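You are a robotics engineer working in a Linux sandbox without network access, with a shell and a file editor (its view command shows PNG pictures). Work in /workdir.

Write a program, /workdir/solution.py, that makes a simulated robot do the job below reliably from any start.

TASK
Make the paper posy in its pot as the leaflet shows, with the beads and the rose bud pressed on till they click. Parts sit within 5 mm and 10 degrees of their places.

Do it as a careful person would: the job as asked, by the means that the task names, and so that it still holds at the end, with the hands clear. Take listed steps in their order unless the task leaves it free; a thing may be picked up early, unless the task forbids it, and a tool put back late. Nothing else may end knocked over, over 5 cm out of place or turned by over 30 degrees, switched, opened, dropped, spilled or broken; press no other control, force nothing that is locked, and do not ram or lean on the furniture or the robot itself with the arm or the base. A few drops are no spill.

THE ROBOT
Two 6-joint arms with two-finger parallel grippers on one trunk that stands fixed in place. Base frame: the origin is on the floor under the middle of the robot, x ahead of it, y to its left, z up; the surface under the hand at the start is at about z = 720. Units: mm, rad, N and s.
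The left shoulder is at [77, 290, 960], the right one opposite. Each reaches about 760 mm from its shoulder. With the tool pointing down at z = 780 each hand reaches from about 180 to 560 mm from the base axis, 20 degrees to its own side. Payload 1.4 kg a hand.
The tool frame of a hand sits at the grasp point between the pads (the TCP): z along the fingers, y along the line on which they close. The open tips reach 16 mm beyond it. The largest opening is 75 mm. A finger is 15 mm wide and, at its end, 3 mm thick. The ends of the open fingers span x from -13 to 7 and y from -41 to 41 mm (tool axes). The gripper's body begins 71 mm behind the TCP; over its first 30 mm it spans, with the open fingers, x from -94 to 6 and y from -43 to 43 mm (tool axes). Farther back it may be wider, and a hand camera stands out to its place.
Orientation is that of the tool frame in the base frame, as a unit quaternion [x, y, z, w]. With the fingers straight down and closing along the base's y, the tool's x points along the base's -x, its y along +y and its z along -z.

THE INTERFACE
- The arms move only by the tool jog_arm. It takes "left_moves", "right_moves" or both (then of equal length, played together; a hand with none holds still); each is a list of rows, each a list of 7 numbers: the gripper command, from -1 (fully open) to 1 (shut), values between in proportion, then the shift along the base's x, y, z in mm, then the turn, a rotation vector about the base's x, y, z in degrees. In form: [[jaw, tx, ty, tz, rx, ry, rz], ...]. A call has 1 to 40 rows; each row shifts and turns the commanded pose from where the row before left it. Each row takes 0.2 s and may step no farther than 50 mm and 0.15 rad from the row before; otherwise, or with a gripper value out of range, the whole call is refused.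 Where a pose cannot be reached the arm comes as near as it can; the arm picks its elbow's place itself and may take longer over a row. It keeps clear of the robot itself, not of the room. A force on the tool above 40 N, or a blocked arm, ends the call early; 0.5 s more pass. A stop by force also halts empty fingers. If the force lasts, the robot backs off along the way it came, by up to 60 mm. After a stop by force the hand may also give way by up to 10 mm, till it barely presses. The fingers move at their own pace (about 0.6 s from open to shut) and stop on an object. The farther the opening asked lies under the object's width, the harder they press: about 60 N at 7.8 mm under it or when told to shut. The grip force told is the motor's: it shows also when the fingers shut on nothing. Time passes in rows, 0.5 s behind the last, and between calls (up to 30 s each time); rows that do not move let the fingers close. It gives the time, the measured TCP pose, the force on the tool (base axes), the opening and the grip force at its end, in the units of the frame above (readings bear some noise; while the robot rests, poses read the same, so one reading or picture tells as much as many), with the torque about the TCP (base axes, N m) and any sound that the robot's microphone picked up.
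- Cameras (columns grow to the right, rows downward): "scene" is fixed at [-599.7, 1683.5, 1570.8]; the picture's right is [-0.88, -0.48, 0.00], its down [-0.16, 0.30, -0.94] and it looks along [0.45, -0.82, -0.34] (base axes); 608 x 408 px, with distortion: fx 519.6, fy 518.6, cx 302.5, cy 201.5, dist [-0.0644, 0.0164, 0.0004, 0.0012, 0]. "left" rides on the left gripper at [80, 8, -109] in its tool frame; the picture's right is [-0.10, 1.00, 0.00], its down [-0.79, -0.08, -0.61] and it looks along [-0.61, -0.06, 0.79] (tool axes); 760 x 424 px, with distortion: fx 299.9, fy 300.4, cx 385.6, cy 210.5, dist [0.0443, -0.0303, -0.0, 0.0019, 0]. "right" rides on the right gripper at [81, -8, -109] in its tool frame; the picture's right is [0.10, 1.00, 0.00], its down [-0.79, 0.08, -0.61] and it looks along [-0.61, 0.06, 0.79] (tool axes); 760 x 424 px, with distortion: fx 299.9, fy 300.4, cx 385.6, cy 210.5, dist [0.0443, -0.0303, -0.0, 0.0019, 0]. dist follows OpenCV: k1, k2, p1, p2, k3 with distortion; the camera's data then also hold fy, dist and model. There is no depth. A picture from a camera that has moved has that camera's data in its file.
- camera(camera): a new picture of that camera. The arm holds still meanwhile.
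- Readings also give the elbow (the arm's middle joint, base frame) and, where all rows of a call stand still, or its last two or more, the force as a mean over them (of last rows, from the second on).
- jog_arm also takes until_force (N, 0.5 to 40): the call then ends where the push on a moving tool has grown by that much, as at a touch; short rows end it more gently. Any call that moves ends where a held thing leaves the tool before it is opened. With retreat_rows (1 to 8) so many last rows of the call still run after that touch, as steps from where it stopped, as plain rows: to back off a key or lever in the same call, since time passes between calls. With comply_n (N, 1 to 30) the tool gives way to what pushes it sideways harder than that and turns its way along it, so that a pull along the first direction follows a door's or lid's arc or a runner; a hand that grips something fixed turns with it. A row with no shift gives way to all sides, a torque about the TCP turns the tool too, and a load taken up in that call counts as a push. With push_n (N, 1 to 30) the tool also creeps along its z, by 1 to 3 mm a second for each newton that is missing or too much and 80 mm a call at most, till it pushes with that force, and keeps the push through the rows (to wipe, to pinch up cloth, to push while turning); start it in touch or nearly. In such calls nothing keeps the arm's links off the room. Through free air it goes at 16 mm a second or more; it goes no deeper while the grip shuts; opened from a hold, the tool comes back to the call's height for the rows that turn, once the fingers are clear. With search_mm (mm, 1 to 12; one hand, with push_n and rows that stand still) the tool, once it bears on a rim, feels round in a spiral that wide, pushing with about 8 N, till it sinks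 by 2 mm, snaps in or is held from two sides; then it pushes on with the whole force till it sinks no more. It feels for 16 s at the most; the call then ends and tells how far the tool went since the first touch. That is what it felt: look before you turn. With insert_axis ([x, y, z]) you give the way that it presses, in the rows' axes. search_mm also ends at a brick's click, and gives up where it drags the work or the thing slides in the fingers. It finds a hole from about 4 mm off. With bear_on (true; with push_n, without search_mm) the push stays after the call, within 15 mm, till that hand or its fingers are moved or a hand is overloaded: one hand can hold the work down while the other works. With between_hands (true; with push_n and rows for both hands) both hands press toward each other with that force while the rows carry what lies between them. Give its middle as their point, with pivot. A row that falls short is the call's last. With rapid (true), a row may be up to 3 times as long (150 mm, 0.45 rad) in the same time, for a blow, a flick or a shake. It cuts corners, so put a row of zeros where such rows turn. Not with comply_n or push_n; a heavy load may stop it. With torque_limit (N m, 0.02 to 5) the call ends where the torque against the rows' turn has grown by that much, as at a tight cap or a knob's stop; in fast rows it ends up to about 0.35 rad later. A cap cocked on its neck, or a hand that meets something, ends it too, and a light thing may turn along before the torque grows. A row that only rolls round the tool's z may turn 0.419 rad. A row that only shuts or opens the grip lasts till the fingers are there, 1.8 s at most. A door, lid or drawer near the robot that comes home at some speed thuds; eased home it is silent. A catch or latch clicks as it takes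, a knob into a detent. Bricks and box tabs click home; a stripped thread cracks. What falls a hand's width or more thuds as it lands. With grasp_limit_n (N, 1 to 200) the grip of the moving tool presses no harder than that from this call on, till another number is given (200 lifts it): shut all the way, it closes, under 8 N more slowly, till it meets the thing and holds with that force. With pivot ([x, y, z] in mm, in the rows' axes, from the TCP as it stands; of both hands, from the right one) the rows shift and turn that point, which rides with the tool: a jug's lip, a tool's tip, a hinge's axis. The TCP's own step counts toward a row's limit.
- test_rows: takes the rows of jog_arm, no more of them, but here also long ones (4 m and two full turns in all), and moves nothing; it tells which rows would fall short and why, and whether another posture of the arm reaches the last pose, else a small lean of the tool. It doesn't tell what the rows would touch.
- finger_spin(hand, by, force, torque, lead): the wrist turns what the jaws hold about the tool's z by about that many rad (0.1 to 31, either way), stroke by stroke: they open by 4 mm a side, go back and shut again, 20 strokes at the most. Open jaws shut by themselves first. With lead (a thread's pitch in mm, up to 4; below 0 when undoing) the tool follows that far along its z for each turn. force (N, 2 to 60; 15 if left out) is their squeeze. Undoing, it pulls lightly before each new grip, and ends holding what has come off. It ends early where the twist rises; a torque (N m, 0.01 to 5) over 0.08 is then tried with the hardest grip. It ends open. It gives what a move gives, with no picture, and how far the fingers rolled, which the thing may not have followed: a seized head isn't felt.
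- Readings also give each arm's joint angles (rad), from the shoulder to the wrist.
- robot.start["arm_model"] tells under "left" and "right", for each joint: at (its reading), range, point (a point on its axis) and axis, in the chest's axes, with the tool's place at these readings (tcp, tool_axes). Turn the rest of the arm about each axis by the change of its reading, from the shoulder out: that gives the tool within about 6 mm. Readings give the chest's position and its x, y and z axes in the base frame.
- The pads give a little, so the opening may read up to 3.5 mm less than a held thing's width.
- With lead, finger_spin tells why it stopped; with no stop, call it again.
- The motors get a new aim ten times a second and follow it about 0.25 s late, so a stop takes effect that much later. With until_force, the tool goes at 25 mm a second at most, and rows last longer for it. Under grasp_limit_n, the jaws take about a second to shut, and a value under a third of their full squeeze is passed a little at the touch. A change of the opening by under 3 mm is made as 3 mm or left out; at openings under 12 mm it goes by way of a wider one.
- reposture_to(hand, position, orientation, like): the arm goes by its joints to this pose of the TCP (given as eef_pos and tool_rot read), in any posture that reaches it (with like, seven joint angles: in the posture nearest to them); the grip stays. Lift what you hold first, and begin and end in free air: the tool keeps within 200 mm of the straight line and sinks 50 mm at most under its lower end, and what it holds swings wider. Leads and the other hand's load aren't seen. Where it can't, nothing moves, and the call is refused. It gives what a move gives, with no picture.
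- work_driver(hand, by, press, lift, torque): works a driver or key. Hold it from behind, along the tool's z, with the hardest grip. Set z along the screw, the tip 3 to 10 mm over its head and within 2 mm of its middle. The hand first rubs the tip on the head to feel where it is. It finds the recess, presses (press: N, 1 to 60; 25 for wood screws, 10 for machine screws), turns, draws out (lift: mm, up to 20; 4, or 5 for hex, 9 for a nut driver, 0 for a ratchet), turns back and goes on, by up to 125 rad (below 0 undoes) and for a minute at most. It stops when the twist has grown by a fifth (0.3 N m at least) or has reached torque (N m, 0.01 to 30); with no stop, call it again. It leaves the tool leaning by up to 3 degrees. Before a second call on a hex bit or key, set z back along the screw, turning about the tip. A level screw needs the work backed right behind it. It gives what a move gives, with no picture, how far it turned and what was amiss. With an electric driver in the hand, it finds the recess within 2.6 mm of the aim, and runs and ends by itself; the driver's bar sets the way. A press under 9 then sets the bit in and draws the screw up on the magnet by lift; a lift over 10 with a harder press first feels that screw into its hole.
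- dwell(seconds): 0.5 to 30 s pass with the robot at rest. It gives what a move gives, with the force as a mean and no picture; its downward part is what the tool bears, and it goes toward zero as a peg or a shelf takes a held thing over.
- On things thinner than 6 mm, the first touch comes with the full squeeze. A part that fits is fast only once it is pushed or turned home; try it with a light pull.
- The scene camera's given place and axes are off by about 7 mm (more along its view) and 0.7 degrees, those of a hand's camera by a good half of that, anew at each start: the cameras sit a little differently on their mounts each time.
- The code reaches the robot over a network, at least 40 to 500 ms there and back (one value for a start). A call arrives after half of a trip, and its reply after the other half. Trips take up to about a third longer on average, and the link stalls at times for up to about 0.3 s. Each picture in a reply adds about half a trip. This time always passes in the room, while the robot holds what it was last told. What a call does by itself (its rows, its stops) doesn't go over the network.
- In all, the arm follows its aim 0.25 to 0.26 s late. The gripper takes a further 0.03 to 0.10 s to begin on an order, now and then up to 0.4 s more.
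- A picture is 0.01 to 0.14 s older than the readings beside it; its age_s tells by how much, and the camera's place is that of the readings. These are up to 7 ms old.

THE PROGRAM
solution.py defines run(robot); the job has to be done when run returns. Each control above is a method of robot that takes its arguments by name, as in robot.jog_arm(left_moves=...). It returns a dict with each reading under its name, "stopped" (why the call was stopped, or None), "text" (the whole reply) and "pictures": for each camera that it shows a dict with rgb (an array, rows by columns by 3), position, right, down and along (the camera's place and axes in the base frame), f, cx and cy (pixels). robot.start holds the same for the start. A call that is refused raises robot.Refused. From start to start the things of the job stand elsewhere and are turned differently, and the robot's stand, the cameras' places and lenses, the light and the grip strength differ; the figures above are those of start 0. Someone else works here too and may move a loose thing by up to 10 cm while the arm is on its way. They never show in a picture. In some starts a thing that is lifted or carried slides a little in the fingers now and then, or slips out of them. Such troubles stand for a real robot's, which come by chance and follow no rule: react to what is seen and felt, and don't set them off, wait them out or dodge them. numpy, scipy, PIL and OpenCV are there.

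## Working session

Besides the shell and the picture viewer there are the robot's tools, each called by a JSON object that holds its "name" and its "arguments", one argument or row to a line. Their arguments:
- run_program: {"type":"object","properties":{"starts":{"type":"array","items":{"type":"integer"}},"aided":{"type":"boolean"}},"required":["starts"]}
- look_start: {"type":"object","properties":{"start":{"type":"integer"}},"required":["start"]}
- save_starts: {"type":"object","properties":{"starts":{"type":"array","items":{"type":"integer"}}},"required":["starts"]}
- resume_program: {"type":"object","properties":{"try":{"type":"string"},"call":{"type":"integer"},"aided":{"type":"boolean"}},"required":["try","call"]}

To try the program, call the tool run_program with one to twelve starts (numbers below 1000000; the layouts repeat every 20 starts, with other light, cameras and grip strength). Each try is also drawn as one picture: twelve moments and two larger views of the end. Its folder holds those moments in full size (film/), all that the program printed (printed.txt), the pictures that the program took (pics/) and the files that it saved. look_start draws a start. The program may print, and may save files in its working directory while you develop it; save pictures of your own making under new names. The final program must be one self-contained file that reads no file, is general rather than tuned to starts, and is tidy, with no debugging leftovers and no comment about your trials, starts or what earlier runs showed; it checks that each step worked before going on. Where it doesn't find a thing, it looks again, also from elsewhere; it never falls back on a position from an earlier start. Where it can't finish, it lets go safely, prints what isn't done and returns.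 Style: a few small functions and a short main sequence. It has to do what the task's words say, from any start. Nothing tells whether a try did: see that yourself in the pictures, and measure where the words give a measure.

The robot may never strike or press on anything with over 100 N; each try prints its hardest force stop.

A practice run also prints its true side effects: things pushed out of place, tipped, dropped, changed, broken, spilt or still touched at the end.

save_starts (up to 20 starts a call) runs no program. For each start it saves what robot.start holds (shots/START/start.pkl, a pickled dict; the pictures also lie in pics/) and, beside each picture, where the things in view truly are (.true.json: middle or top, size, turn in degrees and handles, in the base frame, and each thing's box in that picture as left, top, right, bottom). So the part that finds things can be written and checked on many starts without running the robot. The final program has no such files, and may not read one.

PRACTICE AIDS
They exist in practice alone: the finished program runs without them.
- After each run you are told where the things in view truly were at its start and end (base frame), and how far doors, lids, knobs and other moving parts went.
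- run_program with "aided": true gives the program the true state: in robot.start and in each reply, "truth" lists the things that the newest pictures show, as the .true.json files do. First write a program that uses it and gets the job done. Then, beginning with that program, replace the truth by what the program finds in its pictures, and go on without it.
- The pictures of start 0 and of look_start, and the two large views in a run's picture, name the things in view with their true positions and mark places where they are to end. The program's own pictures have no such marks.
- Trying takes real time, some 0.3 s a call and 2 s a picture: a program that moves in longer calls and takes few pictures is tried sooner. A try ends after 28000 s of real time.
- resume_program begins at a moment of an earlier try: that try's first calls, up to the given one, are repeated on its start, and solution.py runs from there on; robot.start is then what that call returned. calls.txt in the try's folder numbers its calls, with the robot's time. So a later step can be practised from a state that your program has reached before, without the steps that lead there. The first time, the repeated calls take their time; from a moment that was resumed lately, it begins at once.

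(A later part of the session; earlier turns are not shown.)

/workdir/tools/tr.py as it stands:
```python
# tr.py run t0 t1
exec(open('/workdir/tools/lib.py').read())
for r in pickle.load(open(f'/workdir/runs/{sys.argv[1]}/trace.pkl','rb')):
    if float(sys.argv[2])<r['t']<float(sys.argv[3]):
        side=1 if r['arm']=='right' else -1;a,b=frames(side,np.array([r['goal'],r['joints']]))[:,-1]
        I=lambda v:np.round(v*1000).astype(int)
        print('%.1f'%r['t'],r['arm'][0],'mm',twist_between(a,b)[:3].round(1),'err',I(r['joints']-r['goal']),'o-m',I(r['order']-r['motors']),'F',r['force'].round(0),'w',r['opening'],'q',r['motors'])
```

```bash
cd /workdir && cat dev/src/i_work.py dev/debug.py; cat tools/lib.py tools/show.py tools/sub.py tools/build.sh
```

```text
# ---------------------------------------------------------------- going and looking

def go(scene, arm, goal):
    path = route(scene.space(other=scene.robot.other(arm)), arm, goal) if arm.slack(goal) > 0 else None
    if path is None:
        raise Trouble(f"there is no clear way for the {arm.name} arm")
    arm.bias = arm.bias * (0.5 if arm.push.any() else 0)
    scene.robot.follow(arm, path, rest=2)


def park(scene, arm):
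    if abs(arm.joints - home(arm)).max() > 0.1:
        go(scene, arm, home(arm))


def move_to_view(scene, arm, options):
    space = scene.space(other=scene.robot.other(arm))
    for joints in options[:12]:
        path = route(space, arm, joints)
        if path is not None:
            arm.bias = np.zeros(6)
            return scene.robot.follow(arm, path, rest=2)
    raise Trouble("there is no place to look from")


def overlook(scene, point, views):
    """A view of a point on the table from high up, by a free hand and from another side than these views."""
    taken = np.array([unit(view.eye - point) for view in views if view.holds(view.project(point))] + [-Z])

    def cost(directions):
        return 4 * np.maximum((directions @ taken.T).max(1) - 0.75, 0) / 0.25 + 2 * abs(directions[:, 2] - 0.85)

    arm = min((arm for arm in scene.robot.arms if arm.held is None), key=lambda arm: distance_from(arm, point))
    park(scene, scene.robot.other(arm))
    scene.robot.open(arm, 75)
    options = plan_view(scene, arm, [point + 10 * Z], cost, distances=(260, 330, 420))
    lowest = scene.bench[2, 3] + (100 if scene.pot.pose is not None else 240)
    move_to_view(scene, arm, options[arm.tool_at(options)[:, 2, 3] > lowest])
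    return scene.robot.look(arm)


def seek(scene, thing, views=()):
    """Looks for a thing from new places: round where it last was, then all over the table."""
    if thing not in scene.loose:
        raise Trouble(f"a {thing.name} has gone from its place")
    views, new = list(views), []
    spots = list(scene.spots(thing, views, 2)) if views else [(inverse(scene.bench) @ thing.last)[:2, 3]] * 3
    for spot in spots + LOOKOUTS + LOOKOUTS:
        try:
            new.append(overlook(scene, carry(scene.bench, [*spot, 0]), new))
        except Trouble:
            continue
        if len(views + new) > 1 and scene.find(thing, views + new):
            shot("found", scene, new[-2:], [thing], thing.centre)
            return
    raise Trouble(f"the {thing.name} isn't to be found")


LOOKOUTS = [(70, -300), (-130, -300), (70, 0), (70, 250), (-130, 220), (-130, -40), (190, -310), (190, 300)]


def confirm(scene, thing, views, twists, label=""):
    """Fits the thing to the views; it counts as lost if they don't show it near where it should be."""
    before = thing.pose
    support = scene.search(thing, views, twists, 0.33)
    note(label, thing.name, support, twist_between(before, thing.pose) / IN_DEGREES)
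    shot(label, scene, views, [thing], thing.centre)
    if support < 0.2:
        if not isinstance(thing.parent, Arm):
            thing.lose()
        raise Trouble(f"the {thing.name} isn't where it should be")


def offsets(*ranges):
    """All twists with these values (mm and degrees), the smallest first."""
    twists = grid_of(*ranges).reshape(-1, 6)
    return twists[np.argsort(np.linalg.norm(twists, axis=1))]


STILL = (0,)
SHIFTS = offsets((-6, 0, 6), (-6, 0, 6), STILL, STILL, STILL, STILL)
SLIDES = offsets((-7, 0, 7), STILL, (-6, 0, 6), STILL, (-12, 0, 12), STILL)
HEIGHTS = offsets(STILL, STILL, (0, 4, 8, 13), STILL, STILL, STILL)


# ---------------------------------------------------------------- taking and setting down

HELD_GIVE, SOFT_GIVE = (1.2, 0.3, 1.2, 1, 4, 1), (1.2, 0.6, 1.2, 3, 4, 4)
SEATED_GIVE = (0.3, 0.3, 0.4, 1.5, 1.5, 2)
POT_WEIGHT = 7


def grips(arm, grip):
    """Whether the fingers stand as far apart as the part is wide."""
    return max(0.3 * grip.width, grip.width - (0.45 * grip.width if grip.soft else 4.5)) < arm.opening < grip.width + 2.5


def take(scene, thing, plan):
    """Grips the thing after a close look at it."""
    robot, arm, way = scene.robot, plan.arm, scene.way_to(thing)
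    park(scene, robot.other(arm))
    robot.open(arm, plan.opening)
    go(scene, arm, arm.reach(pose(way * LIFT) @ thing.pose @ plan.hold))
    twists = SHIFTS if thing in scene.loose else SHIFTS[:1]
    confirm(scene, thing, [robot.look(arm)], twists, "seen")
    robot.settle(arm, pose(way * 14) @ thing.pose @ plan.hold, 1.5)
    confirm(scene, thing, [robot.look(arm)], twists, "close")
    tool = thing.pose @ plan.hold
    miss = robot.settle(arm, tool, 0.9)
    robot.shut(arm, plan.grip.force)
    note("gripped", miss, arm.opening, twist_between(tool, arm.tool)[:3])
    if not grips(arm, plan.grip):
        raise Trouble(f"the fingers missed the {thing.name}")
    thing.last = thing.pose
    off = (carry(inverse(arm.tool), carry(tool, 12 * Z)) - 12 * Z) * [1, 0, 1]
    thing.attach(arm, arm.tool @ pose(off) @ inverse(plan.hold), SOFT_GIVE if plan.grip.soft else HELD_GIVE, arm.tool @ shift(z=10))
    arm.held, arm.grip = thing, plan.grip
    if plan.grip.soft:
        thing.shape = thing.form.squashed(plan.hold[:3, 1], min((arm.opening + 0.3) / plan.grip.width, 1))


def lift(scene, arm, height):
    up = scene.bench[:3, 2]
    arm.push = up * POT_WEIGHT * (arm.held is scene.pot)
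    scene.robot.settle(arm, pose(up * height) @ arm.tool, 4)
    note("lifted", arm.opening)
    if arm.held.form is not LEAF:
        confirm(scene, arm.held, [scene.robot.look(arm)], SLIDES, "lifted")


def let_go(scene, arm, way, length):
    """Opens the fingers a little and draws them off along the way."""
    arm.held.shape, arm.held = arm.held.form, None
    scene.robot.open(arm, min(arm.grip.width + 5, 75))
    scene.robot.follow(arm, straight(arm, arm.tool, pose(way * length) @ arm.tool), rest=2)


def set_down(scene, arm, goal, height):
    robot, thing, up = scene.robot, arm.held, scene.bench[:3, 2]
    go(scene, arm, arm.reach(pose(up * height) @ goal @ inverse(thing.local)))
    confirm(scene, thing, [robot.look(arm)], SLIDES, "carried")
    tool = goal @ inverse(thing.local)
    robot.settle(arm, pose(up * 5) @ tool, 2)
    if arm.push.any():
        robot.follow(arm, straight(arm, arm.tool, tool, 2))
        arm.push, arm.bias = np.zeros(3), np.zeros(6)
    robot.settle(arm, tool, 1.5, tries=2)
    scene.lay(thing, goal)
    let_go(scene, arm, up, LIFT)
    confirm(scene, thing, [robot.look(arm)], SHIFTS, "set down")


def fetch(scene, thing, plan, height=LIFT):
    if plan.arm.held is not thing:
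        take(scene, thing, plan)
        lift(scene, plan.arm, height)


def shift_to(scene, thing, plan):
    if plan is None:
        raise Trouble(f"there is no way to move the {thing.name}")
    note("===== move", thing.name, plan.arm.name, plan.merit, plan.goal[:2, 3])
    height = 16 if np.linalg.norm((plan.goal - thing.pose)[:3, 3]) < 25 else LIFT
    fetch(scene, thing, plan, height)
    set_down(scene, plan.arm, plan.goal, height)


# ---------------------------------------------------------------- fitting

class Fitting:
    """One hand brings a part to its seat while the other one's camera watches from the side."""

    def __init__(self, scene, arm, seat, goal):
        self.scene, self.robot, self.thing, self.seat, self.arm = scene, scene.robot, arm.held, seat, arm
        self.first = arm.held.local
        goal = inverse(seat.pose) @ goal
        self.drop, self.spin = goal[2, 3], pose(axes=goal[:3, :3])

    @property
    def axis(self):
        return self.seat.pose[:3, 2]

    @property
    def height(self):
        return self.seat.offset(self.thing)[1]

    def tool_for(self, height, x=0.0, y=0.0):
        return self.seat.pose @ shift(x, y, height) @ self.spin @ inverse(self.thing.local)

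    def watch(self):
        scene, seat, other = self.scene, self.seat, self.robot.other(self.arm)
        tools = np.array([self.tool_for(height) for height in (seat.entry, self.drop, self.drop + 45)])
        mouth = carry(seat.pose, seat.entry * Z)
        own = unit(np.cross(self.axis, (tools[0] @ self.arm.mount)[:3, 3] - mouth))

        def cost(directions):
            return 4 * abs(directions @ self.axis - 0.3) + 1.5 * (1 - abs(directions @ own))

        self.robot.open(other, 75)
        marks = [mouth + self.axis, mouth + 6 * self.axis]
        move_to_view(scene, other, plan_view(scene, other, marks, cost, [self.thing, *self.hosts()], self.arm.reach(tools)))
        confirm(scene, scene.pot, [self.robot.look(other)], SHIFTS, "watch")

    def hosts(self):
        """The pot, and the stem with what is on it."""
        host = self.seat.host
        on_it = [thing for thing in self.scene.placed([self.thing]) if thing.parent is host is not self.scene.pot]
        return list(dict.fromkeys([self.scene.pot, host, *on_it]))

    def measure(self, twists, label=""):
        scene, thing, seat = self.scene, self.thing, self.seat
        views = [self.robot.look(arm) for arm in self.robot.arms]
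        scene.search(thing, views, twists[:1] if len(twists) < 5 else twists, 0.4)
        scene.search(thing, views, twists if len(twists) < 5 else offsets(STILL, STILL, (-4, 0, 4), STILL, STILL, STILL))
        things = [*self.hosts(), thing]
        supports = scene.refine(things, views)
        note(label, np.round(supports, 2), (inverse(seat.pose) @ thing.pose)[:3, 3] - seat.entry * Z, "lean", seat.offset(thing)[2],
             "pot", scene.pot.pose[:2, 3], "in hand", twist_between(self.first, thing.local) / IN_DEGREES if thing.parent is self.arm else "")
        shot(label, scene, views, things, carry(seat.pose, seat.entry * Z))
        if supports[0] < 0.15:
            scene.pot.lose()
        if min(supports[0], supports[-1]) < 0.15:
            raise Trouble(f"the pot or the {thing.name} isn't where it should be")

    def hover(self, height, tolerance):
        across = np.diag([1, 1, 0.3]) @ self.seat.pose[:3, :3].T
        return self.robot.settle(self.arm, self.tool_for(height), tolerance, self.thing.local[:3, 3], across)

    def advance(self):
        """Goes on by a step so short that it presses only lightly where it is blocked."""
        goal = self.tool_for(max(min(self.height, self.seat.entry) - 3, self.drop))
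        self.robot.follow(self.arm, straight(self.arm, self.arm.tool, goal, 1.5))
        note("  advanced", (inverse(self.seat.pose) @ self.thing.pose)[:3, 3] - self.seat.entry * Z, self.arm.force)

    def feed(self):
        """Feeds the part in; where it bears on the rim, it is rubbed round on it."""
        self.advance()
        for radius in (0.9, 1.6):
            if self.height < self.seat.entry - 1.4:
                break
            angles = np.arange(16) * np.pi / 4
            ring = radius * np.minimum(np.sin(angles / 4) * 2, 1) * np.array([np.cos(angles), np.sin(angles)])
            self.arm.push = -2.5 * self.axis
            self.robot.follow(self.arm, self.arm.reach(np.array([self.tool_for(self.seat.entry - 1, *xy) for xy in ring.T])))
            self.arm.push = np.zeros(3)
            note("  rubbed", (inverse(self.seat.pose) @ self.thing.pose)[:3, 3] - self.seat.entry * Z, self.arm.force)
            self.advance()
        if self.height < self.seat.entry - 1.4:
            self.advance()

    def enter(self):
        entry = self.seat.entry
        self.watch()
        go(self.scene, self.arm, self.arm.reach(self.tool_for(entry + 20)))
        self.measure(SLIDES, "above")
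        for _ in range(8):
            self.hover(entry + 3, 0.8)
            self.measure(SLIDES, "near")
            note("  hover", self.hover(entry + 1.5, 0.45))
            self.feed()
            self.measure(SLIDES, "fed")
            aside, height, _ = self.seat.offset(self.thing)
            if height < entry - 2 and aside < 2:
                return
            self.hover(entry + 6, 2)
        raise Trouble(f"the {self.thing.name} doesn't go in")

    def lower(self):
        self.robot.settle(self.arm, self.tool_for(self.drop), 1.5, self.thing.local[:3, 3], self.axis[None], 2)
        note("down", (inverse(self.seat.pose) @ self.thing.pose)[:3, 3], self.arm.force)

    def press(self):
        """Pushes harder and harder till it clicks."""
        robot, arm, clicks = self.robot, self.arm, self.robot.clicks
        joints = arm.reach(self.tool_for(0))
        for force in range(3, 37, 3):
            arm.push = -self.axis * force
            robot.follow(arm, [joints], rest=2)
            note("press", force, self.seat.pose[:3, :3].T @ arm.force, (inverse(self.seat.pose) @ self.thing.pose)[:3, 3], robot.clicks - clicks)
            if robot.clicks > clicks:
                self.seat.clicked = True
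                break
        arm.push = np.zeros(3)
        robot.follow(arm, [joints], rest=2)

    def leave(self):
        scene, thing, seat = self.scene, self.thing, self.seat
        fingertips = carry(inverse(seat.pose), carry(self.arm.tool, 15 * Z))[2]
        thing.attach(seat.host, seat.pose @ self.spin, (0.6, 0.6, 3, 3, 3, 10))
        let_go(scene, self.arm, self.axis, max(self.drop + thing.height - fingertips + 14, 30))
        self.measure(HEIGHTS, "released")
        if thing.form in (SHORT_STEM, LONG_STEM):
            thing.local = thing.local @ inverse(self.spin)
        thing.attach(seat.host, thing.pose, SEATED_GIVE)


def fit_on(scene, thing, seat, plan):
    note("===== fit", thing.name, plan.arm.name, plan.merit, "tilt", angle_between(plan.hold[:3, 2], -Z), "drop", (inverse(seat.pose) @ plan.goal)[2, 3])
    fetch(scene, thing, plan)
    fitting = Fitting(scene, plan.arm, seat, plan.goal)
    fitting.enter()
    fitting.lower()
    if thing.form is BEAD:
        fitting.press()
    fitting.leave()


def put_back(scene, arm):
    """Stands a held leaf or stem in its rack again, by feel."""
    thing, seat = arm.held, Seat(scene.racks, inverse(scene.bench) @ arm.held.last, 21)
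    fitting = Fitting(scene, arm, seat, seat.goals(1)[0])
    note("===== put back", thing.name)
    park(scene, scene.robot.other(arm))
    go(scene, arm, arm.reach(fitting.tool_for(LIFT)))
    for _ in range(5):
        fitting.hover(seat.entry + 2, 0.5)
        fitting.feed()
        if fitting.height < seat.entry - 3:
            fitting.lower()
            thing.attach(scene.racks, seat.pose, RACKED_GIVE)
            return let_go(scene, arm, fitting.axis, LIFT + 15)
    raise Trouble(f"the {thing.name} doesn't go back into its rack")


def push_home(scene, thing, seat):
    """Takes hold of a part that is on its way in already, and brings it home."""
    goals = seat.goals(0 if seat.clicks else seat.drops[-1] / 2)
    goal = max(goals, key=lambda goal: goal[:3, 0] @ thing.pose[:3, 0])
    plan = plan_move(scene, thing, goal[None], seat.pose[:3, 2], (8, 20), BUD_FROM_ABOVE if thing is scene.bud else None)
    if plan is None:
        raise Trouble(f"there is no way to push the {thing.name} home")
    note("===== push home", thing.name, plan.arm.name, plan.merit)
    take(scene, thing, plan)
    fitting = Fitting(scene, plan.arm, seat, plan.goal)
    fitting.watch()
    fitting.press() if seat.clicks else fitting.lower()
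    fitting.leave()


# ---- development only
import pickle, time, os, traceback, glob, resource
LOG = open("log.txt", "w")
TRACE, COUNT, T0, CALLS = [], [0, 0.0], time.time(), [0]
np.set_printoptions(precision=2, suppress=True, linewidth=200)
def note(*a):
    print("%4d" % COUNT[1], *[np.round(x, 2) if isinstance(x, (float, np.floating)) else x for x in a], file=LOG, flush=True)
def heard(reply):
    COUNT[1] = reply["t"]
    extra = [l for l in reply["text"].split("\n") if l.strip() and not l.startswith(("t:", "left_", "right_", "chest", "left joints allow", "right joints allow"))]
    if extra or reply["stopped"]:
        note("  HEARD", reply["stopped"], extra)
def trace(arm, goal):
    TRACE.append(dict(t=COUNT[1], arm=arm.name, goal=np.array(goal), order=arm.order.copy(), motors=arm.motors.copy(), joints=arm.joints, play=arm.play,
                      heading=arm.heading.copy(), bias=arm.bias.copy(), force=arm.force, torque=arm.torque, push=arm.push.copy(), opening=arm.opening))
def packed(view):
    import cv2
    pic = dict(view.picture); pic["rgb"] = cv2.imencode(".png", pic["rgb"], [cv2.IMWRITE_PNG_COMPRESSION, 1])[1]
    return dict(arm=view.arm.name, picture=pic, posture=view.posture, camera=view.camera, tool=view.tool, jaws=view.jaws, other_hand=view.other_hand)
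def shot(label, scene, views, things, centre):
    os.makedirs("shots", exist_ok=True)
    COUNT[0] += 1
    pickle.dump(dict(label=label, views=[packed(v) for v in views], which=[scene.things.index(t) for t in things], centre=centre,
                     poses=[t.pose for t in scene.things], corners=[None if t.shape is t.form else t.shape.corners for t in scene.things],
                     local=[t.local for t in scene.things], hinge=[t.hinge for t in scene.things], give=[t.give for t in scene.things],
                     parent=[None if t.parent is None else t.parent.name if isinstance(t.parent, Arm) else scene.things.index(t.parent) for t in scene.things],
                     tools={a.name: a.tool for a in scene.robot.arms}, bench=scene.bench, leaflet=scene.leaflet, t=COUNT[1]),
                open("shots/%03d.pkl" % COUNT[0], "wb"))
    print("[%d]" % COUNT[0], file=LOG, end="")
class Counting:
    def __init__(self, link):
        self.link, self.start = link, link.start
    def __getattr__(self, name):
        def call(**k):
            CALLS[0] += 1
            return getattr(self.link, name)(**k)
        return call
def _named():
    return {id(v): k for k, v in globals().items() if isinstance(v, (Shape, type, Grip))}
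class Saver(pickle.Pickler):
    names = None
    def persistent_id(self, obj):
        return "link" if isinstance(obj, Counting) else self.names.get(id(obj)) if isinstance(obj, (Shape, type, Grip)) else None
def checkpoint(scene):
    r = scene.robot
    r.jog(r.right, [[r.right.jaw, 0, 0, 0, 0, 0, 0]])
    os.makedirs("ckpt", exist_ok=True)
    with open("ckpt/%.2f_%d.pkl" % (COUNT[1], CALLS[0]), "wb") as f:
        s = Saver(f); s.names = _named(); s.dump((scene, CALLS[0]))
    note("##### checkpoint call", CALLS[0], "real", round(time.time() - T0), "cpu", round(time.process_time()))
def restore(link):
    name = open("/workdir/dev/resume.txt").read().strip()
    class Loader(pickle.Unpickler):
        def persistent_load(self, key):
            return link if key == "link" else globals()[key]
    scene, CALLS[0] = Loader(open(name, "rb")).load()
    for arm in scene.robot.arms:
        was = arm.motors
        arm.read(link.start)
        note("resumed", name, link.start["t"], (arm.motors - was) * 1000)
    clicked = [[s.clicked for s in seats] for _, seats in scene.steps]
    scene.steps = steps_of(scene)
    for flags, (_, seats) in zip(clicked, scene.steps):
        for flag, seat in zip(flags, seats):
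            seat.clicked = flag
    return scene
def run(link):
    link = Counting(link)
    try:
        if link.start["t"] > 0:
            scene = restore(link)
        else:
            scene = look_round(Robot(link))
            scene.steps = steps_of(scene)
        make_posy(scene)
        note("DONE")
    except Exception:
        note(traceback.format_exc())
    pickle.dump(TRACE, open("trace.pkl", "wb"))
    note("real time", time.time() - T0, "cpu", time.process_time(), "MB", resource.getrusage(0).ru_maxrss // 1000)
import glob,pickle,time,sys,os
for _f in sorted(glob.glob('/workdir/dev/src/*.py')): exec(compile(open(_f).read(),_f,'exec'))
np.set_printoptions(precision=2,suppress=True,linewidth=200)
from PIL import Image
def note(*a): print(*[np.round(x,2) if isinstance(x,(float,np.floating)) else x for x in a])
def sheet(ims,cols,out='/workdir/view/a.png'):
    h=max(i.shape[0] for i in ims);w=max(i.shape[1] for i in ims);S=np.zeros((h*((len(ims)+cols-1)//cols),w*cols,3),np.uint8)
    for k,i in enumerate(ims): S[k//cols*h:k//cols*h+i.shape[0],k%cols*w:k%cols*w+i.shape[1]]=i
    Image.fromarray(S).save(out)
def overlay(view,things,c,mm=40,size=480,gain=1.4,screens=()):
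    half=max(10,int(mm*300/max(view.depth(np.array(c,float)),40)));s=size/2/half
    x0,y0=np.round(view.project(np.array(c,float))-half).astype(int)
    M=np.array([[s,0,-x0*s+(s-1)/2],[0,s,-y0*s+(s-1)/2]],float)
    im=cv2.warpAffine(np.uint8(view.raw),M,(size,size),flags=cv2.INTER_CUBIC);im=(255*(im/255.)**(1/gain)).astype(np.uint8)
    for k,(shape,T) in enumerate(things):
        cs=carry(T,shape.corners);o=Outline(shape,cs,view,screens,spacing=max(1.2,5/s))
        for p in o.pixels(cs)@M[:,:2].T+M[:,2]: cv2.circle(im,tuple(np.round(p*16).astype(int)),11,[(0,255,255),(255,0,255)][k%2],-1,cv2.LINE_AA,4)
    return np.ascontiguousarray(im[::-1,::-1])
class _L: pass
def trace(*a): pass
def load_survey(s,fresh=False):
    d=pickle.load(open(sorted(glob.glob(f'/workdir/runs/*_start{s}/survey.pkl'))[0],'rb'))
    link=_L();link.start=d['start'];robot=Robot(link);views=[]
    for p in d['views']:
        v=View(p['picture'],p['camera'],p['jaws']);v.arm,v.posture,v.tool,v.picture=getattr(robot,p['arm']),p['posture'],p['tool'],p['picture'];views.append(v)
    f=f'/workdir/data/sv{s}.pkl'
    if fresh or not os.path.exists(f):
        pts=calibrate(robot,views);pickle.dump(([a.errors for a in robot.arms],[(v.camera,v.tool,v.jaws) for v in views],pts),open(f,'wb'))
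    e,c,robot.points=pickle.load(open(f,'rb'))
    for a,x in zip(robot.arms,e): a.errors=x;a.motors=a.motors_for(home(a))
    for v,x in zip(views,c): v.camera,v.tool,v.jaws=x
    return robot,views
def truth(s):
    import json
    th={}
    for c in ['scene','left','right']:
        for t in json.load(open(f'/workdir/shots/{s%20}/pics/000_{c}.true.json'))['things']: th[(t['name'],tuple(t['centre']))]=t
    return list(th.values())
SV=[0,1,2,3,4,5,6,7,8,9,10,13]
def load_scene(s):
    robot,views=load_survey(s);b,poses=pickle.load(open(f'/workdir/data/scene{s}.pkl','rb'))
    global find_bench
    fb=find_bench;find_bench=lambda v:b
    sc=Scene(robot,views,robot.points);find_bench=fb
    for th,p in zip(sc.things,poses):
        if th in sc.loose and p is not None: sc.lay(th,p)
    return robot,views,sc
def mosaic(views,frame,xs,ys):
    pts=carry(frame,grid_of(xs,ys,[0.])[:,:,0]);L=[]
    for v in views:
        px=v.project(pts);a=sample([*v.rgb,v.free],px);ok=(a[...,3]>.9)&v.holds(px)&(v.depth(pts)>60)
        L.append(np.where(ok[...,None],a[...,:3],np.nan))
    import warnings;warnings.simplefilter('ignore')
    return np.uint8(np.clip(np.nan_to_num(np.nanmedian(L,0)),0,255))
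def heard(*a): pass
def shot(*a): pass
def checkpoint(*a): pass
SHAPES=[RACKS]+[s for s,_ in RACKED]+[POT,LARGE_CUP,MIDDLE_CUP,SMALL_CUP,BUD,CALYX]+[FLOWER]*3+[BEAD]*3
def load_shot(run,n):
    d=pickle.load(open(glob.glob(f'/workdir/runs/{run}/shots/{n:03d}.pkl')[0],'rb'));V=[]
    for p in d['views']:
        if p['picture']['rgb'].ndim<3: p['picture']['rgb']=cv2.imdecode(p['picture']['rgb'],1)
        v=View(p['picture'],p['camera'],p['jaws']);v.other_hand,v.tool,v.name=p['other_hand'],p['tool'],p['arm'];V.append(v)
    return d,V
def scatter(x,y,title='',w=420,h=320):
    im=np.full((h,w,3),255,np.uint8);x=np.array(x,float);y=np.array(y,float);lo=np.array([min(x.min(),0),min(y.min(),0)]);hi=np.array([max(x.max(),0),max(y.max(),0)])
    f=lambda a,b:(int(20+(a-lo[0])/(hi[0]-lo[0])*(w-40)),int(h-20-(b-lo[1])/(hi[1]-lo[1])*(h-40)))
    cv2.line(im,f(lo[0],0),f(hi[0],0),(180,180,180));cv2.line(im,f(0,lo[1]),f(0,hi[1]),(180,180,180))
    for a,b in zip(x,y): cv2.circle(im,f(a,b),2,(0,0,200),-1)
    cv2.putText(im,f'{title} x {lo[0]:.1f}..{hi[0]:.1f} y {lo[1]:.2f}..{hi[1]:.2f}',(3,13),0,.45,(200,0,0),1);return im
def load_ckpt(run,call):
    class Loader(pickle.Unpickler):
        def persistent_load(self,key): return None if key=='link' else globals()[key]
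    sc,_=Loader(open(glob.glob(f'/workdir/runs/{run}/ckpt/*_{call}.pkl')[0],'rb')).load();return sc
# usage: show.py run shots(comma) [mm] [size] [marks 0/1] [cols]
exec(open('/workdir/tools/lib.py').read())
A=sys.argv;mm=float(A[3]) if len(A)>3 else 35;size=int(A[4]) if len(A)>4 else 330;marks=int(A[5]) if len(A)>5 else 1;ims=[]
for n in map(int,A[2].split(',')):
    d,V=load_shot(A[1],n)
    for v in V:
        c=np.array(d['centre']);half=max(10,int(mm*300/max(v.depth(c),40)));s=size/2/half;x0,y0=np.round(v.project(c)-half).astype(int)
        M=np.array([[s,0,-x0*s+(s-1)/2],[0,s,-y0*s+(s-1)/2]],float)
        im=cv2.warpAffine(np.uint8(v.raw),M,(size,size),flags=cv2.INTER_CUBIC);im=(255*(im/255.)**(1/1.4)).astype(np.uint8)
        for j,k in enumerate(d['which'][::-1] if marks else []):
            cs=carry(d['poses'][k],SHAPES[k].corners if d.get('corners',[None]*30)[k] is None else d['corners'][k]);o=Outline(SHAPES[k],cs,v,[SHAPES[i].triangles(d['poses'][i]) for i in d['which'] if i!=k],spacing=max(1.2,6/s))
            if len(o.edges):
                for p in o.pixels(cs)@M[:,:2].T+M[:,2]: cv2.circle(im,tuple(np.round(p*16).astype(int)),9,(0,255,255) if j==0 else (255,0,255),-1,cv2.LINE_AA,4)
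        im=np.ascontiguousarray(im[::-1,::-1]);cv2.putText(im,f"{n} {d['label']} {v.name[0]}",(3,14),0,.5,(255,255,0),1);ims.append(im)
sheet(ims,int(A[6]) if len(A)>6 else 4)
def sub(f,a,b,n=1):
    f='/workdir/dev/src/'+f if '/' not in f else f
    s=open(f).read();assert a in s,(f,a);open(f,'w').write(s.replace(a,b) if n==0 else s.replace(a,b,n))
def between(f,a,b,new):
    f='/workdir/dev/src/'+f if '/' not in f else f
    s=open(f).read();i=s.index(a);j=s.index(b,i) if b else len(s);open(f,'w').write(s[:i]+new+s[j:])
#!/bin/bash
# build.sh [run call]  -> dev solution; with arguments also sets the checkpoint to resume from
cd /workdir; cat dev/src/*.py dev/debug.py $EXTRA > solution.py; python3 -m py_compile solution.py
if [ -n "$1" ]; then ls /workdir/runs/$1/ckpt/*_$2.pkl | tee dev/resume.txt; fi
```

```bash
cd /workdir && export OMP_NUM_THREADS=1 OPENBLAS_NUM_THREADS=1 && grep -n "flower" -A1 runs/017_start1/log.txt | tail -90 | cut -c1-220; tail -40 runs/017_start1/log.txt | cut -c1-220
```

```text
9:  89 star flower [ 561. -472.] 0.47
10:  89 star flower [ 304. -340.] 0.53
11:  89 star flower [ 393. -475.] 0.47
12-  89 bead [ 305. -168.] 0.79
--
20:  89     rehearse star flower 18.72 right
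21:  89     rehearse star flower 17.72 right
22:  89     rehearse star flower 18.72 left
23-  89     rehearse bead 17.3 right
--
172: 701 ===== fit star flower right 18.56 tilt 0.0 drop 1.5
173: 715 seen star flower 0.61 [-0.36 -0.45  0.26  0.01  0.    0.32]
174:[72] 720 close star flower 0.62 [-0.02  0.31  0.38 -0.   -0.   -0.2 ]
175-[73] 726 gripped 0.53 37.2 [-1.51  0.13 -1.51]
--
177: 728 lifted star flower 0.3 [-0.1   0.39 -0.15  0.12 -0.58 -0.11]
178-[74] 737 watch pot 0.45 [-0.18  0.79  0.01  0.01  0.    0.24]
--
188: 762 ===== fit star flower right 16.11 tilt 35.0 drop 1.5
189: 777 seen star flower 0.58 [0.33 0.01 0.09 0.02 0.   0.7 ]
190:[80] 779 close star flower 0.48 [ 0.02  0.53 -0.03 -0.   -0.   -0.02]
191-[81] 791 gripped 1.35 38.0 [ 0.92 -0.97  0.67]
--
193: 793 lifted star flower 0.32 [ 0.26  0.21  0.1  -0.09  0.35 -0.48]
194-[82] 801 watch pot 0.45 [-0.36  0.39 -0.24 -0.   -0.   -0.05]
--
209: 843 ===== fit star flower right 16.11 tilt 35.0 drop 1.5
210: 855 seen star flower 0.45 [ 0.31  0.59  0.1  -0.01 -0.   -0.48]
211:[90] 858 close star flower 0.33 [0.24 0.51 0.1  0.01 0.   0.26]
212-[91] 867 gripped 0.88 37.6 [ 0.72 -0.91  1.02]
--
214: 870 lifted star flower 0.26 [ 1.28  5.92  7.09 10.61 -4.64 -3.87]
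215-[92] 881 watch pot 0.41 [ 1.43  2.32 -0.56  0.02  0.    0.82]
--
222: 939 star flower [418.   4.] 0.39
223:[96] 939 ===== fit star flower right 10.19 tilt 25.0 drop 1.5
224: 949 seen star flower 0.44 [-2.24 -2.85  0.08 -0.   -0.   -0.06]
225:[97] 955 close star flower 0.46 [-0.58  0.03  0.04 -0.   -0.   -0.01]
226-[98] 964 gripped 0.75 38.8 [ 0.14  0.23 -1.92]
--
228: 966 lifted star flower 0.13 [-0.98  1.13  0.75  1.71  0.77 -0.82]
229:[99] 966 TROUBLE the star flower isn't where it should be
230: 973 ===== fit star flower right 15.92 tilt 26.89 drop 1.5
231- 974 TROUBLE there is no place to look from
232: 980 ===== fit star flower right 15.92 tilt 26.89 drop 1.5
233- 981 TROUBLE there is no place to look from
234: 987 ===== fit star flower right 15.92 tilt 26.89 drop 1.5
235- 988 TROUBLE there is no place to look from
236: 994 ===== fit star flower right 15.92 tilt 26.89 drop 1.5
237- 995 TROUBLE there is no place to look from
238:1000 ===== fit star flower right 15.92 tilt 26.89 drop 1.5
239-1001 TROUBLE there is no place to look from
240:1004 ===== fit star flower right 15.92 tilt 26.89 drop 1.5
241-1005 TROUBLE there is no place to look from
242:1008 ===== fit star flower right 15.92 tilt 26.89 drop 1.5
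243-1009 TROUBLE there is no place to look from
--
256:<run_path>.Trouble: the star flower isn't done after 9 tries
257-
 907   advanced [-0.65 -0.46 -1.04] [-1.2  0.6  2.3]
 910   HEARD stopped in row 4 (right hand): the held thing left the tool; the commanded pose is now the measured one ['heard: thud', 'stopped in row 4 (right hand): the held thing left the tool; the commanded pose is now
 910 TROUBLE the right arm was stopped: stopped in row 4 (right hand): the held thing left the tool; the commanded pose is now the measured one
 939 star flower [418.   4.] 0.39
[96] 939 ===== fit star flower right 10.19 tilt 25.0 drop 1.5
 949 seen star flower 0.44 [-2.24 -2.85  0.08 -0.   -0.   -0.06]
[97] 955 close star flower 0.46 [-0.58  0.03  0.04 -0.   -0.   -0.01]
[98] 964 gripped 0.75 38.8 [ 0.14  0.23 -1.92]
 966 lifted 38.8
 966 lifted star flower 0.13 [-0.98  1.13  0.75  1.71  0.77 -0.82]
[99] 966 TROUBLE the star flower isn't where it should be
 973 ===== fit star flower right 15.92 tilt 26.89 drop 1.5
 974 TROUBLE there is no place to look from
 980 ===== fit star flower right 15.92 tilt 26.89 drop 1.5
 981 TROUBLE there is no place to look from
 987 ===== fit star flower right 15.92 tilt 26.89 drop 1.5
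 988 TROUBLE there is no place to look from
 994 ===== fit star flower right 15.92 tilt 26.89 drop 1.5
 995 TROUBLE there is no place to look from
1000 ===== fit star flower right 15.92 tilt 26.89 drop 1.5
1001 TROUBLE there is no place to look from
1004 ===== fit star flower right 15.92 tilt 26.89 drop 1.5
1005 TROUBLE there is no place to look from
1008 ===== fit star flower right 15.92 tilt 26.89 drop 1.5
1009 TROUBLE there is no place to look from
1012 Traceback (most recent call last):
  File "solution.py", line 2062, in run
    make_posy(scene)
    ~~~~~~~~~^^^^^^^
  File "solution.py", line 1983, in make_posy
    do_step(scene, things, seats)
    ~~~~~~~^^^^^^^^^^^^^^^^^^^^^^
  File "solution.py", line 1961, in do_step
    persist(scene, [thing], functools.partial(seat_part, scene, thing, seat))
    ~~~~~~~^^^^^^^^^^^^^^^^^^^^^^^^^^^^^^^^^^^^^^^^^^^^^^^^^^^^^^^^^^^^^^^^^^
  File "solution.py", line 1894, in persist
    raise Trouble(f"the {things[0].name} isn't done after {TRIES} tries")
<run_path>.Trouble: the star flower isn't done after 9 tries

1012 real time 984.65 cpu 113.2 MB 374
```

```bash
cd /workdir && export OMP_NUM_THREADS=1 OPENBLAS_NUM_THREADS=1 && sed -n 172,222p runs/017_start1/log.txt | cut -c1-200; python3 tools/show.py 017_start1 73,74,81,82,91,92,98,99 38 400 1 4
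```

```text
 701 ===== fit star flower right 18.56 tilt 0.0 drop 1.5
 715 seen star flower 0.61 [-0.36 -0.45  0.26  0.01  0.    0.32]
[72] 720 close star flower 0.62 [-0.02  0.31  0.38 -0.   -0.   -0.2 ]
[73] 726 gripped 0.53 37.2 [-1.51  0.13 -1.51]
 728 lifted 37.2
 728 lifted star flower 0.3 [-0.1   0.39 -0.15  0.12 -0.58 -0.11]
[74] 737 watch pot 0.45 [-0.18  0.79  0.01  0.01  0.    0.24]
[75] 741 above [0.49 0.55 0.35] [ 2.36 -0.45 17.34] lean 1.7 pot [372.27 -72.25] in hand [-0.08  0.02  0.94 -0.83 -1.62 -0.52]
[76] 746 near [0.48 0.54 0.36] [ 0.39 -0.4   2.58] lean 0.85 pot [372.43 -72.33] in hand [ 0.14  0.02  0.79 -0.3  -1.16 -0.25]
[77] 751   hover 0.35
 752   advanced [ 0.86 -0.02 -2.76] [ 0.1 -1.3  1. ]
 754   advanced [ 0.9   0.19 -6.24] [-0.2  0.7 -0.7]
 754 fed [0.46 0.55 0.16] [ 0.26 -0.05 -6.24] lean 4.63 pot [372.46 -72.4 ] in hand [ 0.93  0.13  1.02 -3.86  1.85 -3.09]
[78] 757 down [-0.04 -0.05  1.18] [-1.3 -1.9 -0.4]
 761 released [0.47 0.51 0.39] [  0.17   0.25 -13.94] lean 0.79 pot [372.35 -72.24] in hand 
[79] 762 ##### checkpoint call 437 real 709 cpu 85
 762 ===== fit star flower right 16.11 tilt 35.0 drop 1.5
 777 seen star flower 0.58 [0.33 0.01 0.09 0.02 0.   0.7 ]
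[80] 779 close star flower 0.48 [ 0.02  0.53 -0.03 -0.   -0.   -0.02]
[81] 791 gripped 1.35 38.0 [ 0.92 -0.97  0.67]
 793 lifted 38.0
 793 lifted star flower 0.32 [ 0.26  0.21  0.1  -0.09  0.35 -0.48]
[82] 801 watch pot 0.45 [-0.36  0.39 -0.24 -0.   -0.   -0.05]
[83] 807 above [0.46 0.65 0.33] [ 2.47 -0.94 15.14] lean 1.21 pot [372.37 -72.01] in hand [-0.57  0.24  1.94 -0.48  0.54 -0.61]
[84] 811 near [0.45 0.66 0.38] [-0.59  0.21  1.56] lean 0.52 pot [372.09 -72.18] in hand [-0.74  0.45  1.58 -0.41  0.52 -0.8 ]
[85] 817   hover 0.5
 819   advanced [ 0.55 -0.08 -2.61] [1.5 0.  0.7]
 821   advanced [ 1.01 -1.36 -6.81] [-1.   0.6 -1.7]
 821 fed [0.44 0.54 0.26] [ 2.9  -1.24 -8.78] lean 6.04 pot [372.51 -72.28] in hand [-1.54 -1.62  4.56  9.22 -0.85  3.98]
[86] 826 near [0.45 0.68 0.29] [-0.35 -0.68  3.18] lean 3.96 pot [372.22 -72.11] in hand [-0.76 -0.92  2.73  5.81  1.64  2.77]
[87] 832   hover 0.29
 834   advanced [-0.28  0.36 -4.28] [0.8 0.2 0. ]
 835   advanced [ 0.02 -0.42 -7.71] [-0.5 -0.5  0.3]
 835 fed [0.44 0.63 0.27] [-0.53 -0.24 -7.32] lean 1.43 pot [372.08 -71.96] in hand [-0.2   0.05  2.37  3.41  3.01  0.1 ]
[88] 839 down [ 0.85 -0.26  0.22] [ 2.6 -0.3 -0.4]
 842 released [0.45 0.52 0.48] [  0.83   0.2  -13.92] lean 0.16 pot [372.23 -71.98] in hand 
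[89] 843 ##### checkpoint call 489 real 797 cpu 97
 843 ===== fit star flower right 16.11 tilt 35.0 drop 1.5
 855 seen star flower 0.45 [ 0.31  0.59  0.1  -0.01 -0.   -0.48]
[90] 858 close star flower 0.33 [0.24 0.51 0.1  0.01 0.   0.26]
[91] 867 gripped 0.88 37.6 [ 0.72 -0.91  1.02]
 870 lifted 37.6
 870 lifted star flower 0.26 [ 1.28  5.92  7.09 10.61 -4.64 -3.87]
[92] 881 watch pot 0.41 [ 1.43  2.32 -0.56  0.02  0.    0.82]
[93] 889 above [0.48 0.42 0.18] [ 4.73 -0.44 21.17] lean 7.39 pot [372.2  -72.13] in hand [-0.81  1.87 -0.82 -3.87  0.41  6.3 ]
[94] 898 near [0.46 0.38 0.16] [ 0.48 -7.42  0.11] lean 3.33 pot [371.74 -71.53] in hand [-1.13  2.33  5.19 -4.    2.53  4.14]
[95] 906   hover 0.67
 907   advanced [-0.65 -0.46 -1.04] [-1.2  0.6  2.3]
 910   HEARD stopped in row 4 (right hand): the held thing left the tool; the commanded pose is now the measured one ['heard: thud', 'stopped in row 4 (right hand): the held thing left the tool; the c
 910 TROUBLE the right arm was stopped: stopped in row 4 (right hand): the held thing left the tool; the commanded pose is now the measured one
 939 star flower [418.   4.] 0.39
```

View /workdir/view/a.png

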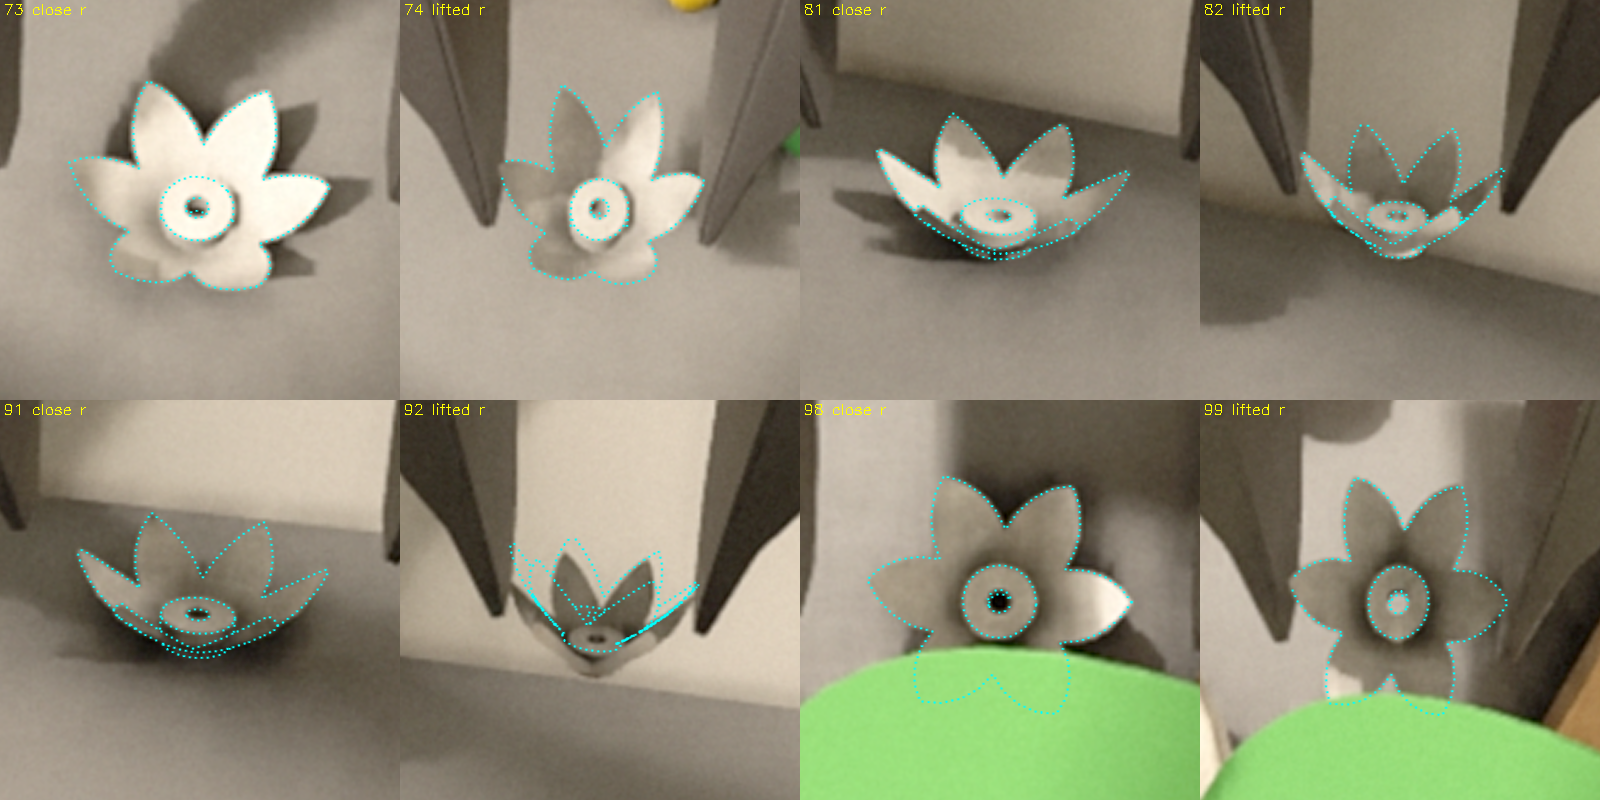

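```bash
cd /workdir && tail -62 runs/017_start0/log.txt | cut -c1-200; python3 tools/tr.py 017_start0 660 720 | cut -c1-220 | tail -20; cat /tmp/t7.py
```

```text
 627   advanced [ 0.08 -0.15 -8.6 ] [ 1.4 -3.7  0.8]
 627 fed [0.44 0.56] [ 0.38  0.05 -8.98] lean 0.19 pot [372.16 -61.02] in hand [ 0.55  0.31 -0.2   0.32  0.81  1.49]
[56] 630 down [0.29 0.39 0.11] [ 0.8 -3.6  0.6]
 634 released [0.43 0.45] [  0.13   0.4  -21.95] lean 1.93 pot [372.08 -61.16] in hand 
[57] 636 ##### checkpoint call 320 real 576 cpu 63
 636 ===== fit stem right 16.6 tilt 28.0 drop 1.0
 655 seen stem 0.71 [-0.31 -0.29  0.01 -0.11 -0.05 -0.  ]
[58] 659 close stem 0.76 [ 0.04  0.02  0.18 -0.04  0.02 -0.01]
[59] 671 gripped 1.23 12.1 [-0.42 -0.29 -1.09]
 671 TROUBLE the fingers missed the stem
 678 ===== fit stem right 16.6 tilt 28.0 drop 1.0
 682 seen stem 0.72 [-0.79 -0.1  -0.11 -0.08 -0.11 -0.  ]
[60] 688 close stem 0.79 [ 0.51  0.27  0.28 -0.04  0.06 -0.  ]
[61] 695 gripped 0.88 2.8 [ 1.51 -0.06  0.12]
 697 lifted 2.8
 697 lifted stem 0.82 [ 0.25  0.18 -0.03  0.06 -0.35 -0.08]
[62] 700 TROUBLE there is no place to look from
 709 ===== fit stem right 18.72 tilt 27.65 drop 1.0
 710 TROUBLE there is no place to look from
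 719 ===== put back stem
 719 Traceback (most recent call last):
  File "solution.py", line 2062, in run
    make_posy(scene)
    ~~~~~~~~~^^^^^^^
  File "solution.py", line 1983, in make_posy
    do_step(scene, things, seats)
    ~~~~~~~^^^^^^^^^^^^^^^^^^^^^^
  File "solution.py", line 1961, in do_step
    persist(scene, [thing], functools.partial(seat_part, scene, thing, seat))
    ~~~~~~~^^^^^^^^^^^^^^^^^^^^^^^^^^^^^^^^^^^^^^^^^^^^^^^^^^^^^^^^^^^^^^^^^^
  File "solution.py", line 1888, in persist
    if action():
       ~~~~~~^^
  File "solution.py", line 1949, in seat_part
    put_back(scene, thing.parent)
    ~~~~~~~~^^^^^^^^^^^^^^^^^^^^^
  File "solution.py", line 1779, in put_back
    go(scene, arm, arm.reach(fitting.tool_for(LIFT)))
    ~~^^^^^^^^^^^^^^^^^^^^^^^^^^^^^^^^^^^^^^^^^^^^^^^
  File "solution.py", line 1469, in go
    path = route(scene.space(other=scene.robot.other(arm)), arm, goal) if arm.slack(goal) > 0 else None
           ~~~~~^^^^^^^^^^^^^^^^^^^^^^^^^^^^^^^^^^^^^^^^^^^^^^^^^^^^^^
  File "solution.py", line 926, in route
    if clear(*ends):
       ~~~~~^^^^^^^
  File "solution.py", line 921, in clear
    fine = sweep(arm, [a, b], 9.0)
  File "solution.py", line 876, in sweep
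    moves = np.array([twist_between(s, t) for s, t in zip(tools, tools[1:])])
                      ~~~~~~~~~~~~~^^^^^^
  File "solution.py", line 65, in twist_between
    return np.r_[b[:3, 3] - a[:3, 3], Rotation.from_matrix(b[:3, :3] @ a[:3, :3].T).as_rotvec()]
                                      ~~~~~~~~~~~~~~~~~~~~^^^^^^^^^^^^^^^^^^^^^^^^^
  File "scipy/spatial/transform/_rotation.pyx", line 1159, in scipy.spatial.transform._rotation.Rotation.from_matrix
    u, s, vh = gufunc(a, signature=signature)
               ~~~~~~^^^^^^^^^^^^^^^^^^^^^^^^
    raise LinAlgError("SVD did not converge")
numpy.linalg.LinAlgError: SVD did not converge

 719 real time 639.25 cpu 71.43 MB 342
661.4 r mm [0.2 0.4 2. ] err [ 0  1 -9  9  0  1] o-m [  1  -3  20 -17   4   3] F [-2. -2.  0.] w 22.9 q [0.73 1.05 0.9  0.82 1.88 0.66]
662.5 r mm [ 1.3 -0.   2.8] err [  0   2 -15  12   6   1] o-m [ -2  -9  28 -22  -4  -3] F [ 6.  6. -0.] w 22.9 q [0.73 1.05 0.89 0.82 1.88 0.66]
663.7 r mm [ 0.1  0.4 -1.6] err [ 0  3  0 -4 -1 -1] o-m [ -2 -12  23 -15  -6  -2] F [ 2.  1. -1.] w 22.9 q [0.73 1.05 0.91 0.81 1.88 0.66]
664.9 r mm [-1.4 -1.5 -2.6] err [0 1 6 1 1 3] o-m [ -2 -11  16 -11  -3   0] F [-4. -4. -1.] w 22.9 q [0.73 1.05 0.92 0.81 1.88 0.66]
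666.1 r mm [1.5 1.9 2. ] err [-1  0 -6 -3 -4 -3] o-m [ -1 -11  17 -14  -2  -2] F [7. 6. 0.] w 22.9 q [0.73 1.05 0.9  0.81 1.87 0.66]
667.2 r mm [-1.  -1.4 -1.5] err [-1 -1  7 -1  0 -4] o-m [  2 -10  17  -8   3   7] F [ 8.  8. -1.] w 22.9 q [0.73 1.04 0.92 0.81 1.88 0.65]
668.4 r mm [-0.4 -0.3 -1.1] err [ 0  2  0  1  0 -1] o-m [  3  -4  14 -10   2   5] F [-3. -2. -0.] w 22.9 q [0.74 1.05 0.91 0.81 1.88 0.66]
677.1 r mm [-1.  -0.6 -6.8] err [ 1 10  7 -9  0 -4] o-m [  2 -20  15   1   3   8] F [ 0.  1. -1.] w 26.0 q [0.75 0.98 0.96 0.85 1.88 0.67]
682.6 r mm [ 1.5  0.2 -0. ] err [  0  20 -39  24   4  -4] o-m [ -2 -16  35 -21  -7   1] F [-4. -3. -1.] w 22.0 q [0.73 1.04 0.75 0.98 1.88 0.65]
685.2 r mm [1.8 1.  2.3] err [  0  15 -39  26   1  -3] o-m [  3 -20  43 -30  -4   7] F [2. 2. 0.] w 22.0 q [0.74 1.04 0.85 0.88 1.88 0.66]
686.4 r mm [-0.9 -0.8 -5.7] err [  0   6  10 -11  -2  -3] o-m [  4 -21  21 -11  -1   9] F [3. 3. 0.] w 22.0 q [0.74 1.04 0.9  0.84 1.88 0.66]
687.7 r mm [1.5 0.9 2.7] err [  0   5 -21  13   1   1] o-m [  4 -25  36 -20   3   7] F [-2. -1. -2.] w 22.0 q [0.74 1.03 0.86 0.87 1.88 0.66]
688.9 r mm [ 0.  -0.3 -1.1] err [ 0  2  0 -1  2 -3] o-m [  3 -25  38 -22  -5   4] F [ 5.  4. -0.] w 22.0 q [0.74 1.03 0.89 0.85 1.88 0.66]
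690.8 r mm [-0.  -0.1  2.9] err [ 1 -3 -5  9  3  3] o-m [ -1 -11  44 -32  -6   4] F [-0. -1. -0.] w 22.0 q [0.74 1.04 0.9  0.82 1.88 0.66]
692.0 r mm [-0.2 -0.1  0.9] err [ 0 -4  5 -3  1  0] o-m [ -2  -9  35 -22  -4   0] F [0. 0. 1.] w 22.0 q [0.73 1.04 0.91 0.81 1.88 0.66]
697.9 r mm [-0.1  0.  -2.1] err [  1  12 -15  11   2   2] o-m [ -3 -34  47 -29  -6  -2] F [ 2.  2. -1.] w 2.8 q [0.73 1.04 0.76 0.97 1.89 0.66]
707.4 r mm [0.9 0.7 1.7] err [ 0  1 -8  1  0 -1] o-m [ -2 -15  39 -19  -3   2] F [6. 6. 2.] w 2.8 q [0.73 1.06 0.6  1.11 1.89 0.66]
exec(open('/workdir/tools/lib.py').read())
msg=[]
def note(*a): msg.append(f'{a[0][:5]} {a[-1]:.2f}')
for s in map(int,sys.argv[1:]):
    robot,views=load_survey(s);t=time.time();msg.clear()
    sc=Scene(robot,views,robot.points);print("leaflet",(inverse(sc.bench)@sc.leaflet)[:2,3])
    for th in sc.loose: sc.find(th,views)
    T=truth(s);ls=[x for x in T if x['name']=='long stem'][0];org=np.array([ls['centre'][0],ls['centre'][1]-125,720])
    tb=np.array([np.array(x['centre'])-org for x in T]);errs=[]
    for th in sc.loose:
        if th.pose is None: errs.append('MISS');continue
        c=carry(inverse(sc.bench),th.centre);e=np.linalg.norm(tb[:,:2]-c[:2],axis=1).min();errs.append(f'{e:.1f}' if e<20 else '-')
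    print(s,round(time.time()-t),' '.join(msg),'\n    ',' '.join(errs),flush=True)
    pickle.dump((sc.bench,[th.pose for th in sc.things]),open(f'/workdir/data/scene{s}.pkl','wb'))
numpy/linalg/_linalg.py:2431: RuntimeWarning: invalid value encountered in det
  r = _umath_linalg.det(a, signature=signature)
Traceback (most recent call last):
  File "/workdir/tools/tr.py", line 7, in <module>
    print('%.1f'%r['t'],r['arm'][0],'mm',twist_between(a,b)[:3].round(1),'err',I(r['joints']-r['goal']),'o-m',I(r['order']-r['motors']),'F',r['force'].round(0),'w',r['opening'],'q',r['motors'])
                                         ~~~~~~~~~~~~~^^^^^
  File "/workdir/dev/src/a_geometry.py", line 65, in twist_between
    return np.r_[b[:3, 3] - a[:3, 3], Rotation.from_matrix(b[:3, :3] @ a[:3, :3].T).as_rotvec()]
                                      ~~~~~~~~~~~~~~~~~~~~^^^^^^^^^^^^^^^^^^^^^^^^^
  File "scipy/spatial/transform/_rotation.pyx", line 1159, in scipy.spatial.transform._rotation.Rotation.from_matrix
numpy.linalg.LinAlgError: SVD did not converge
```

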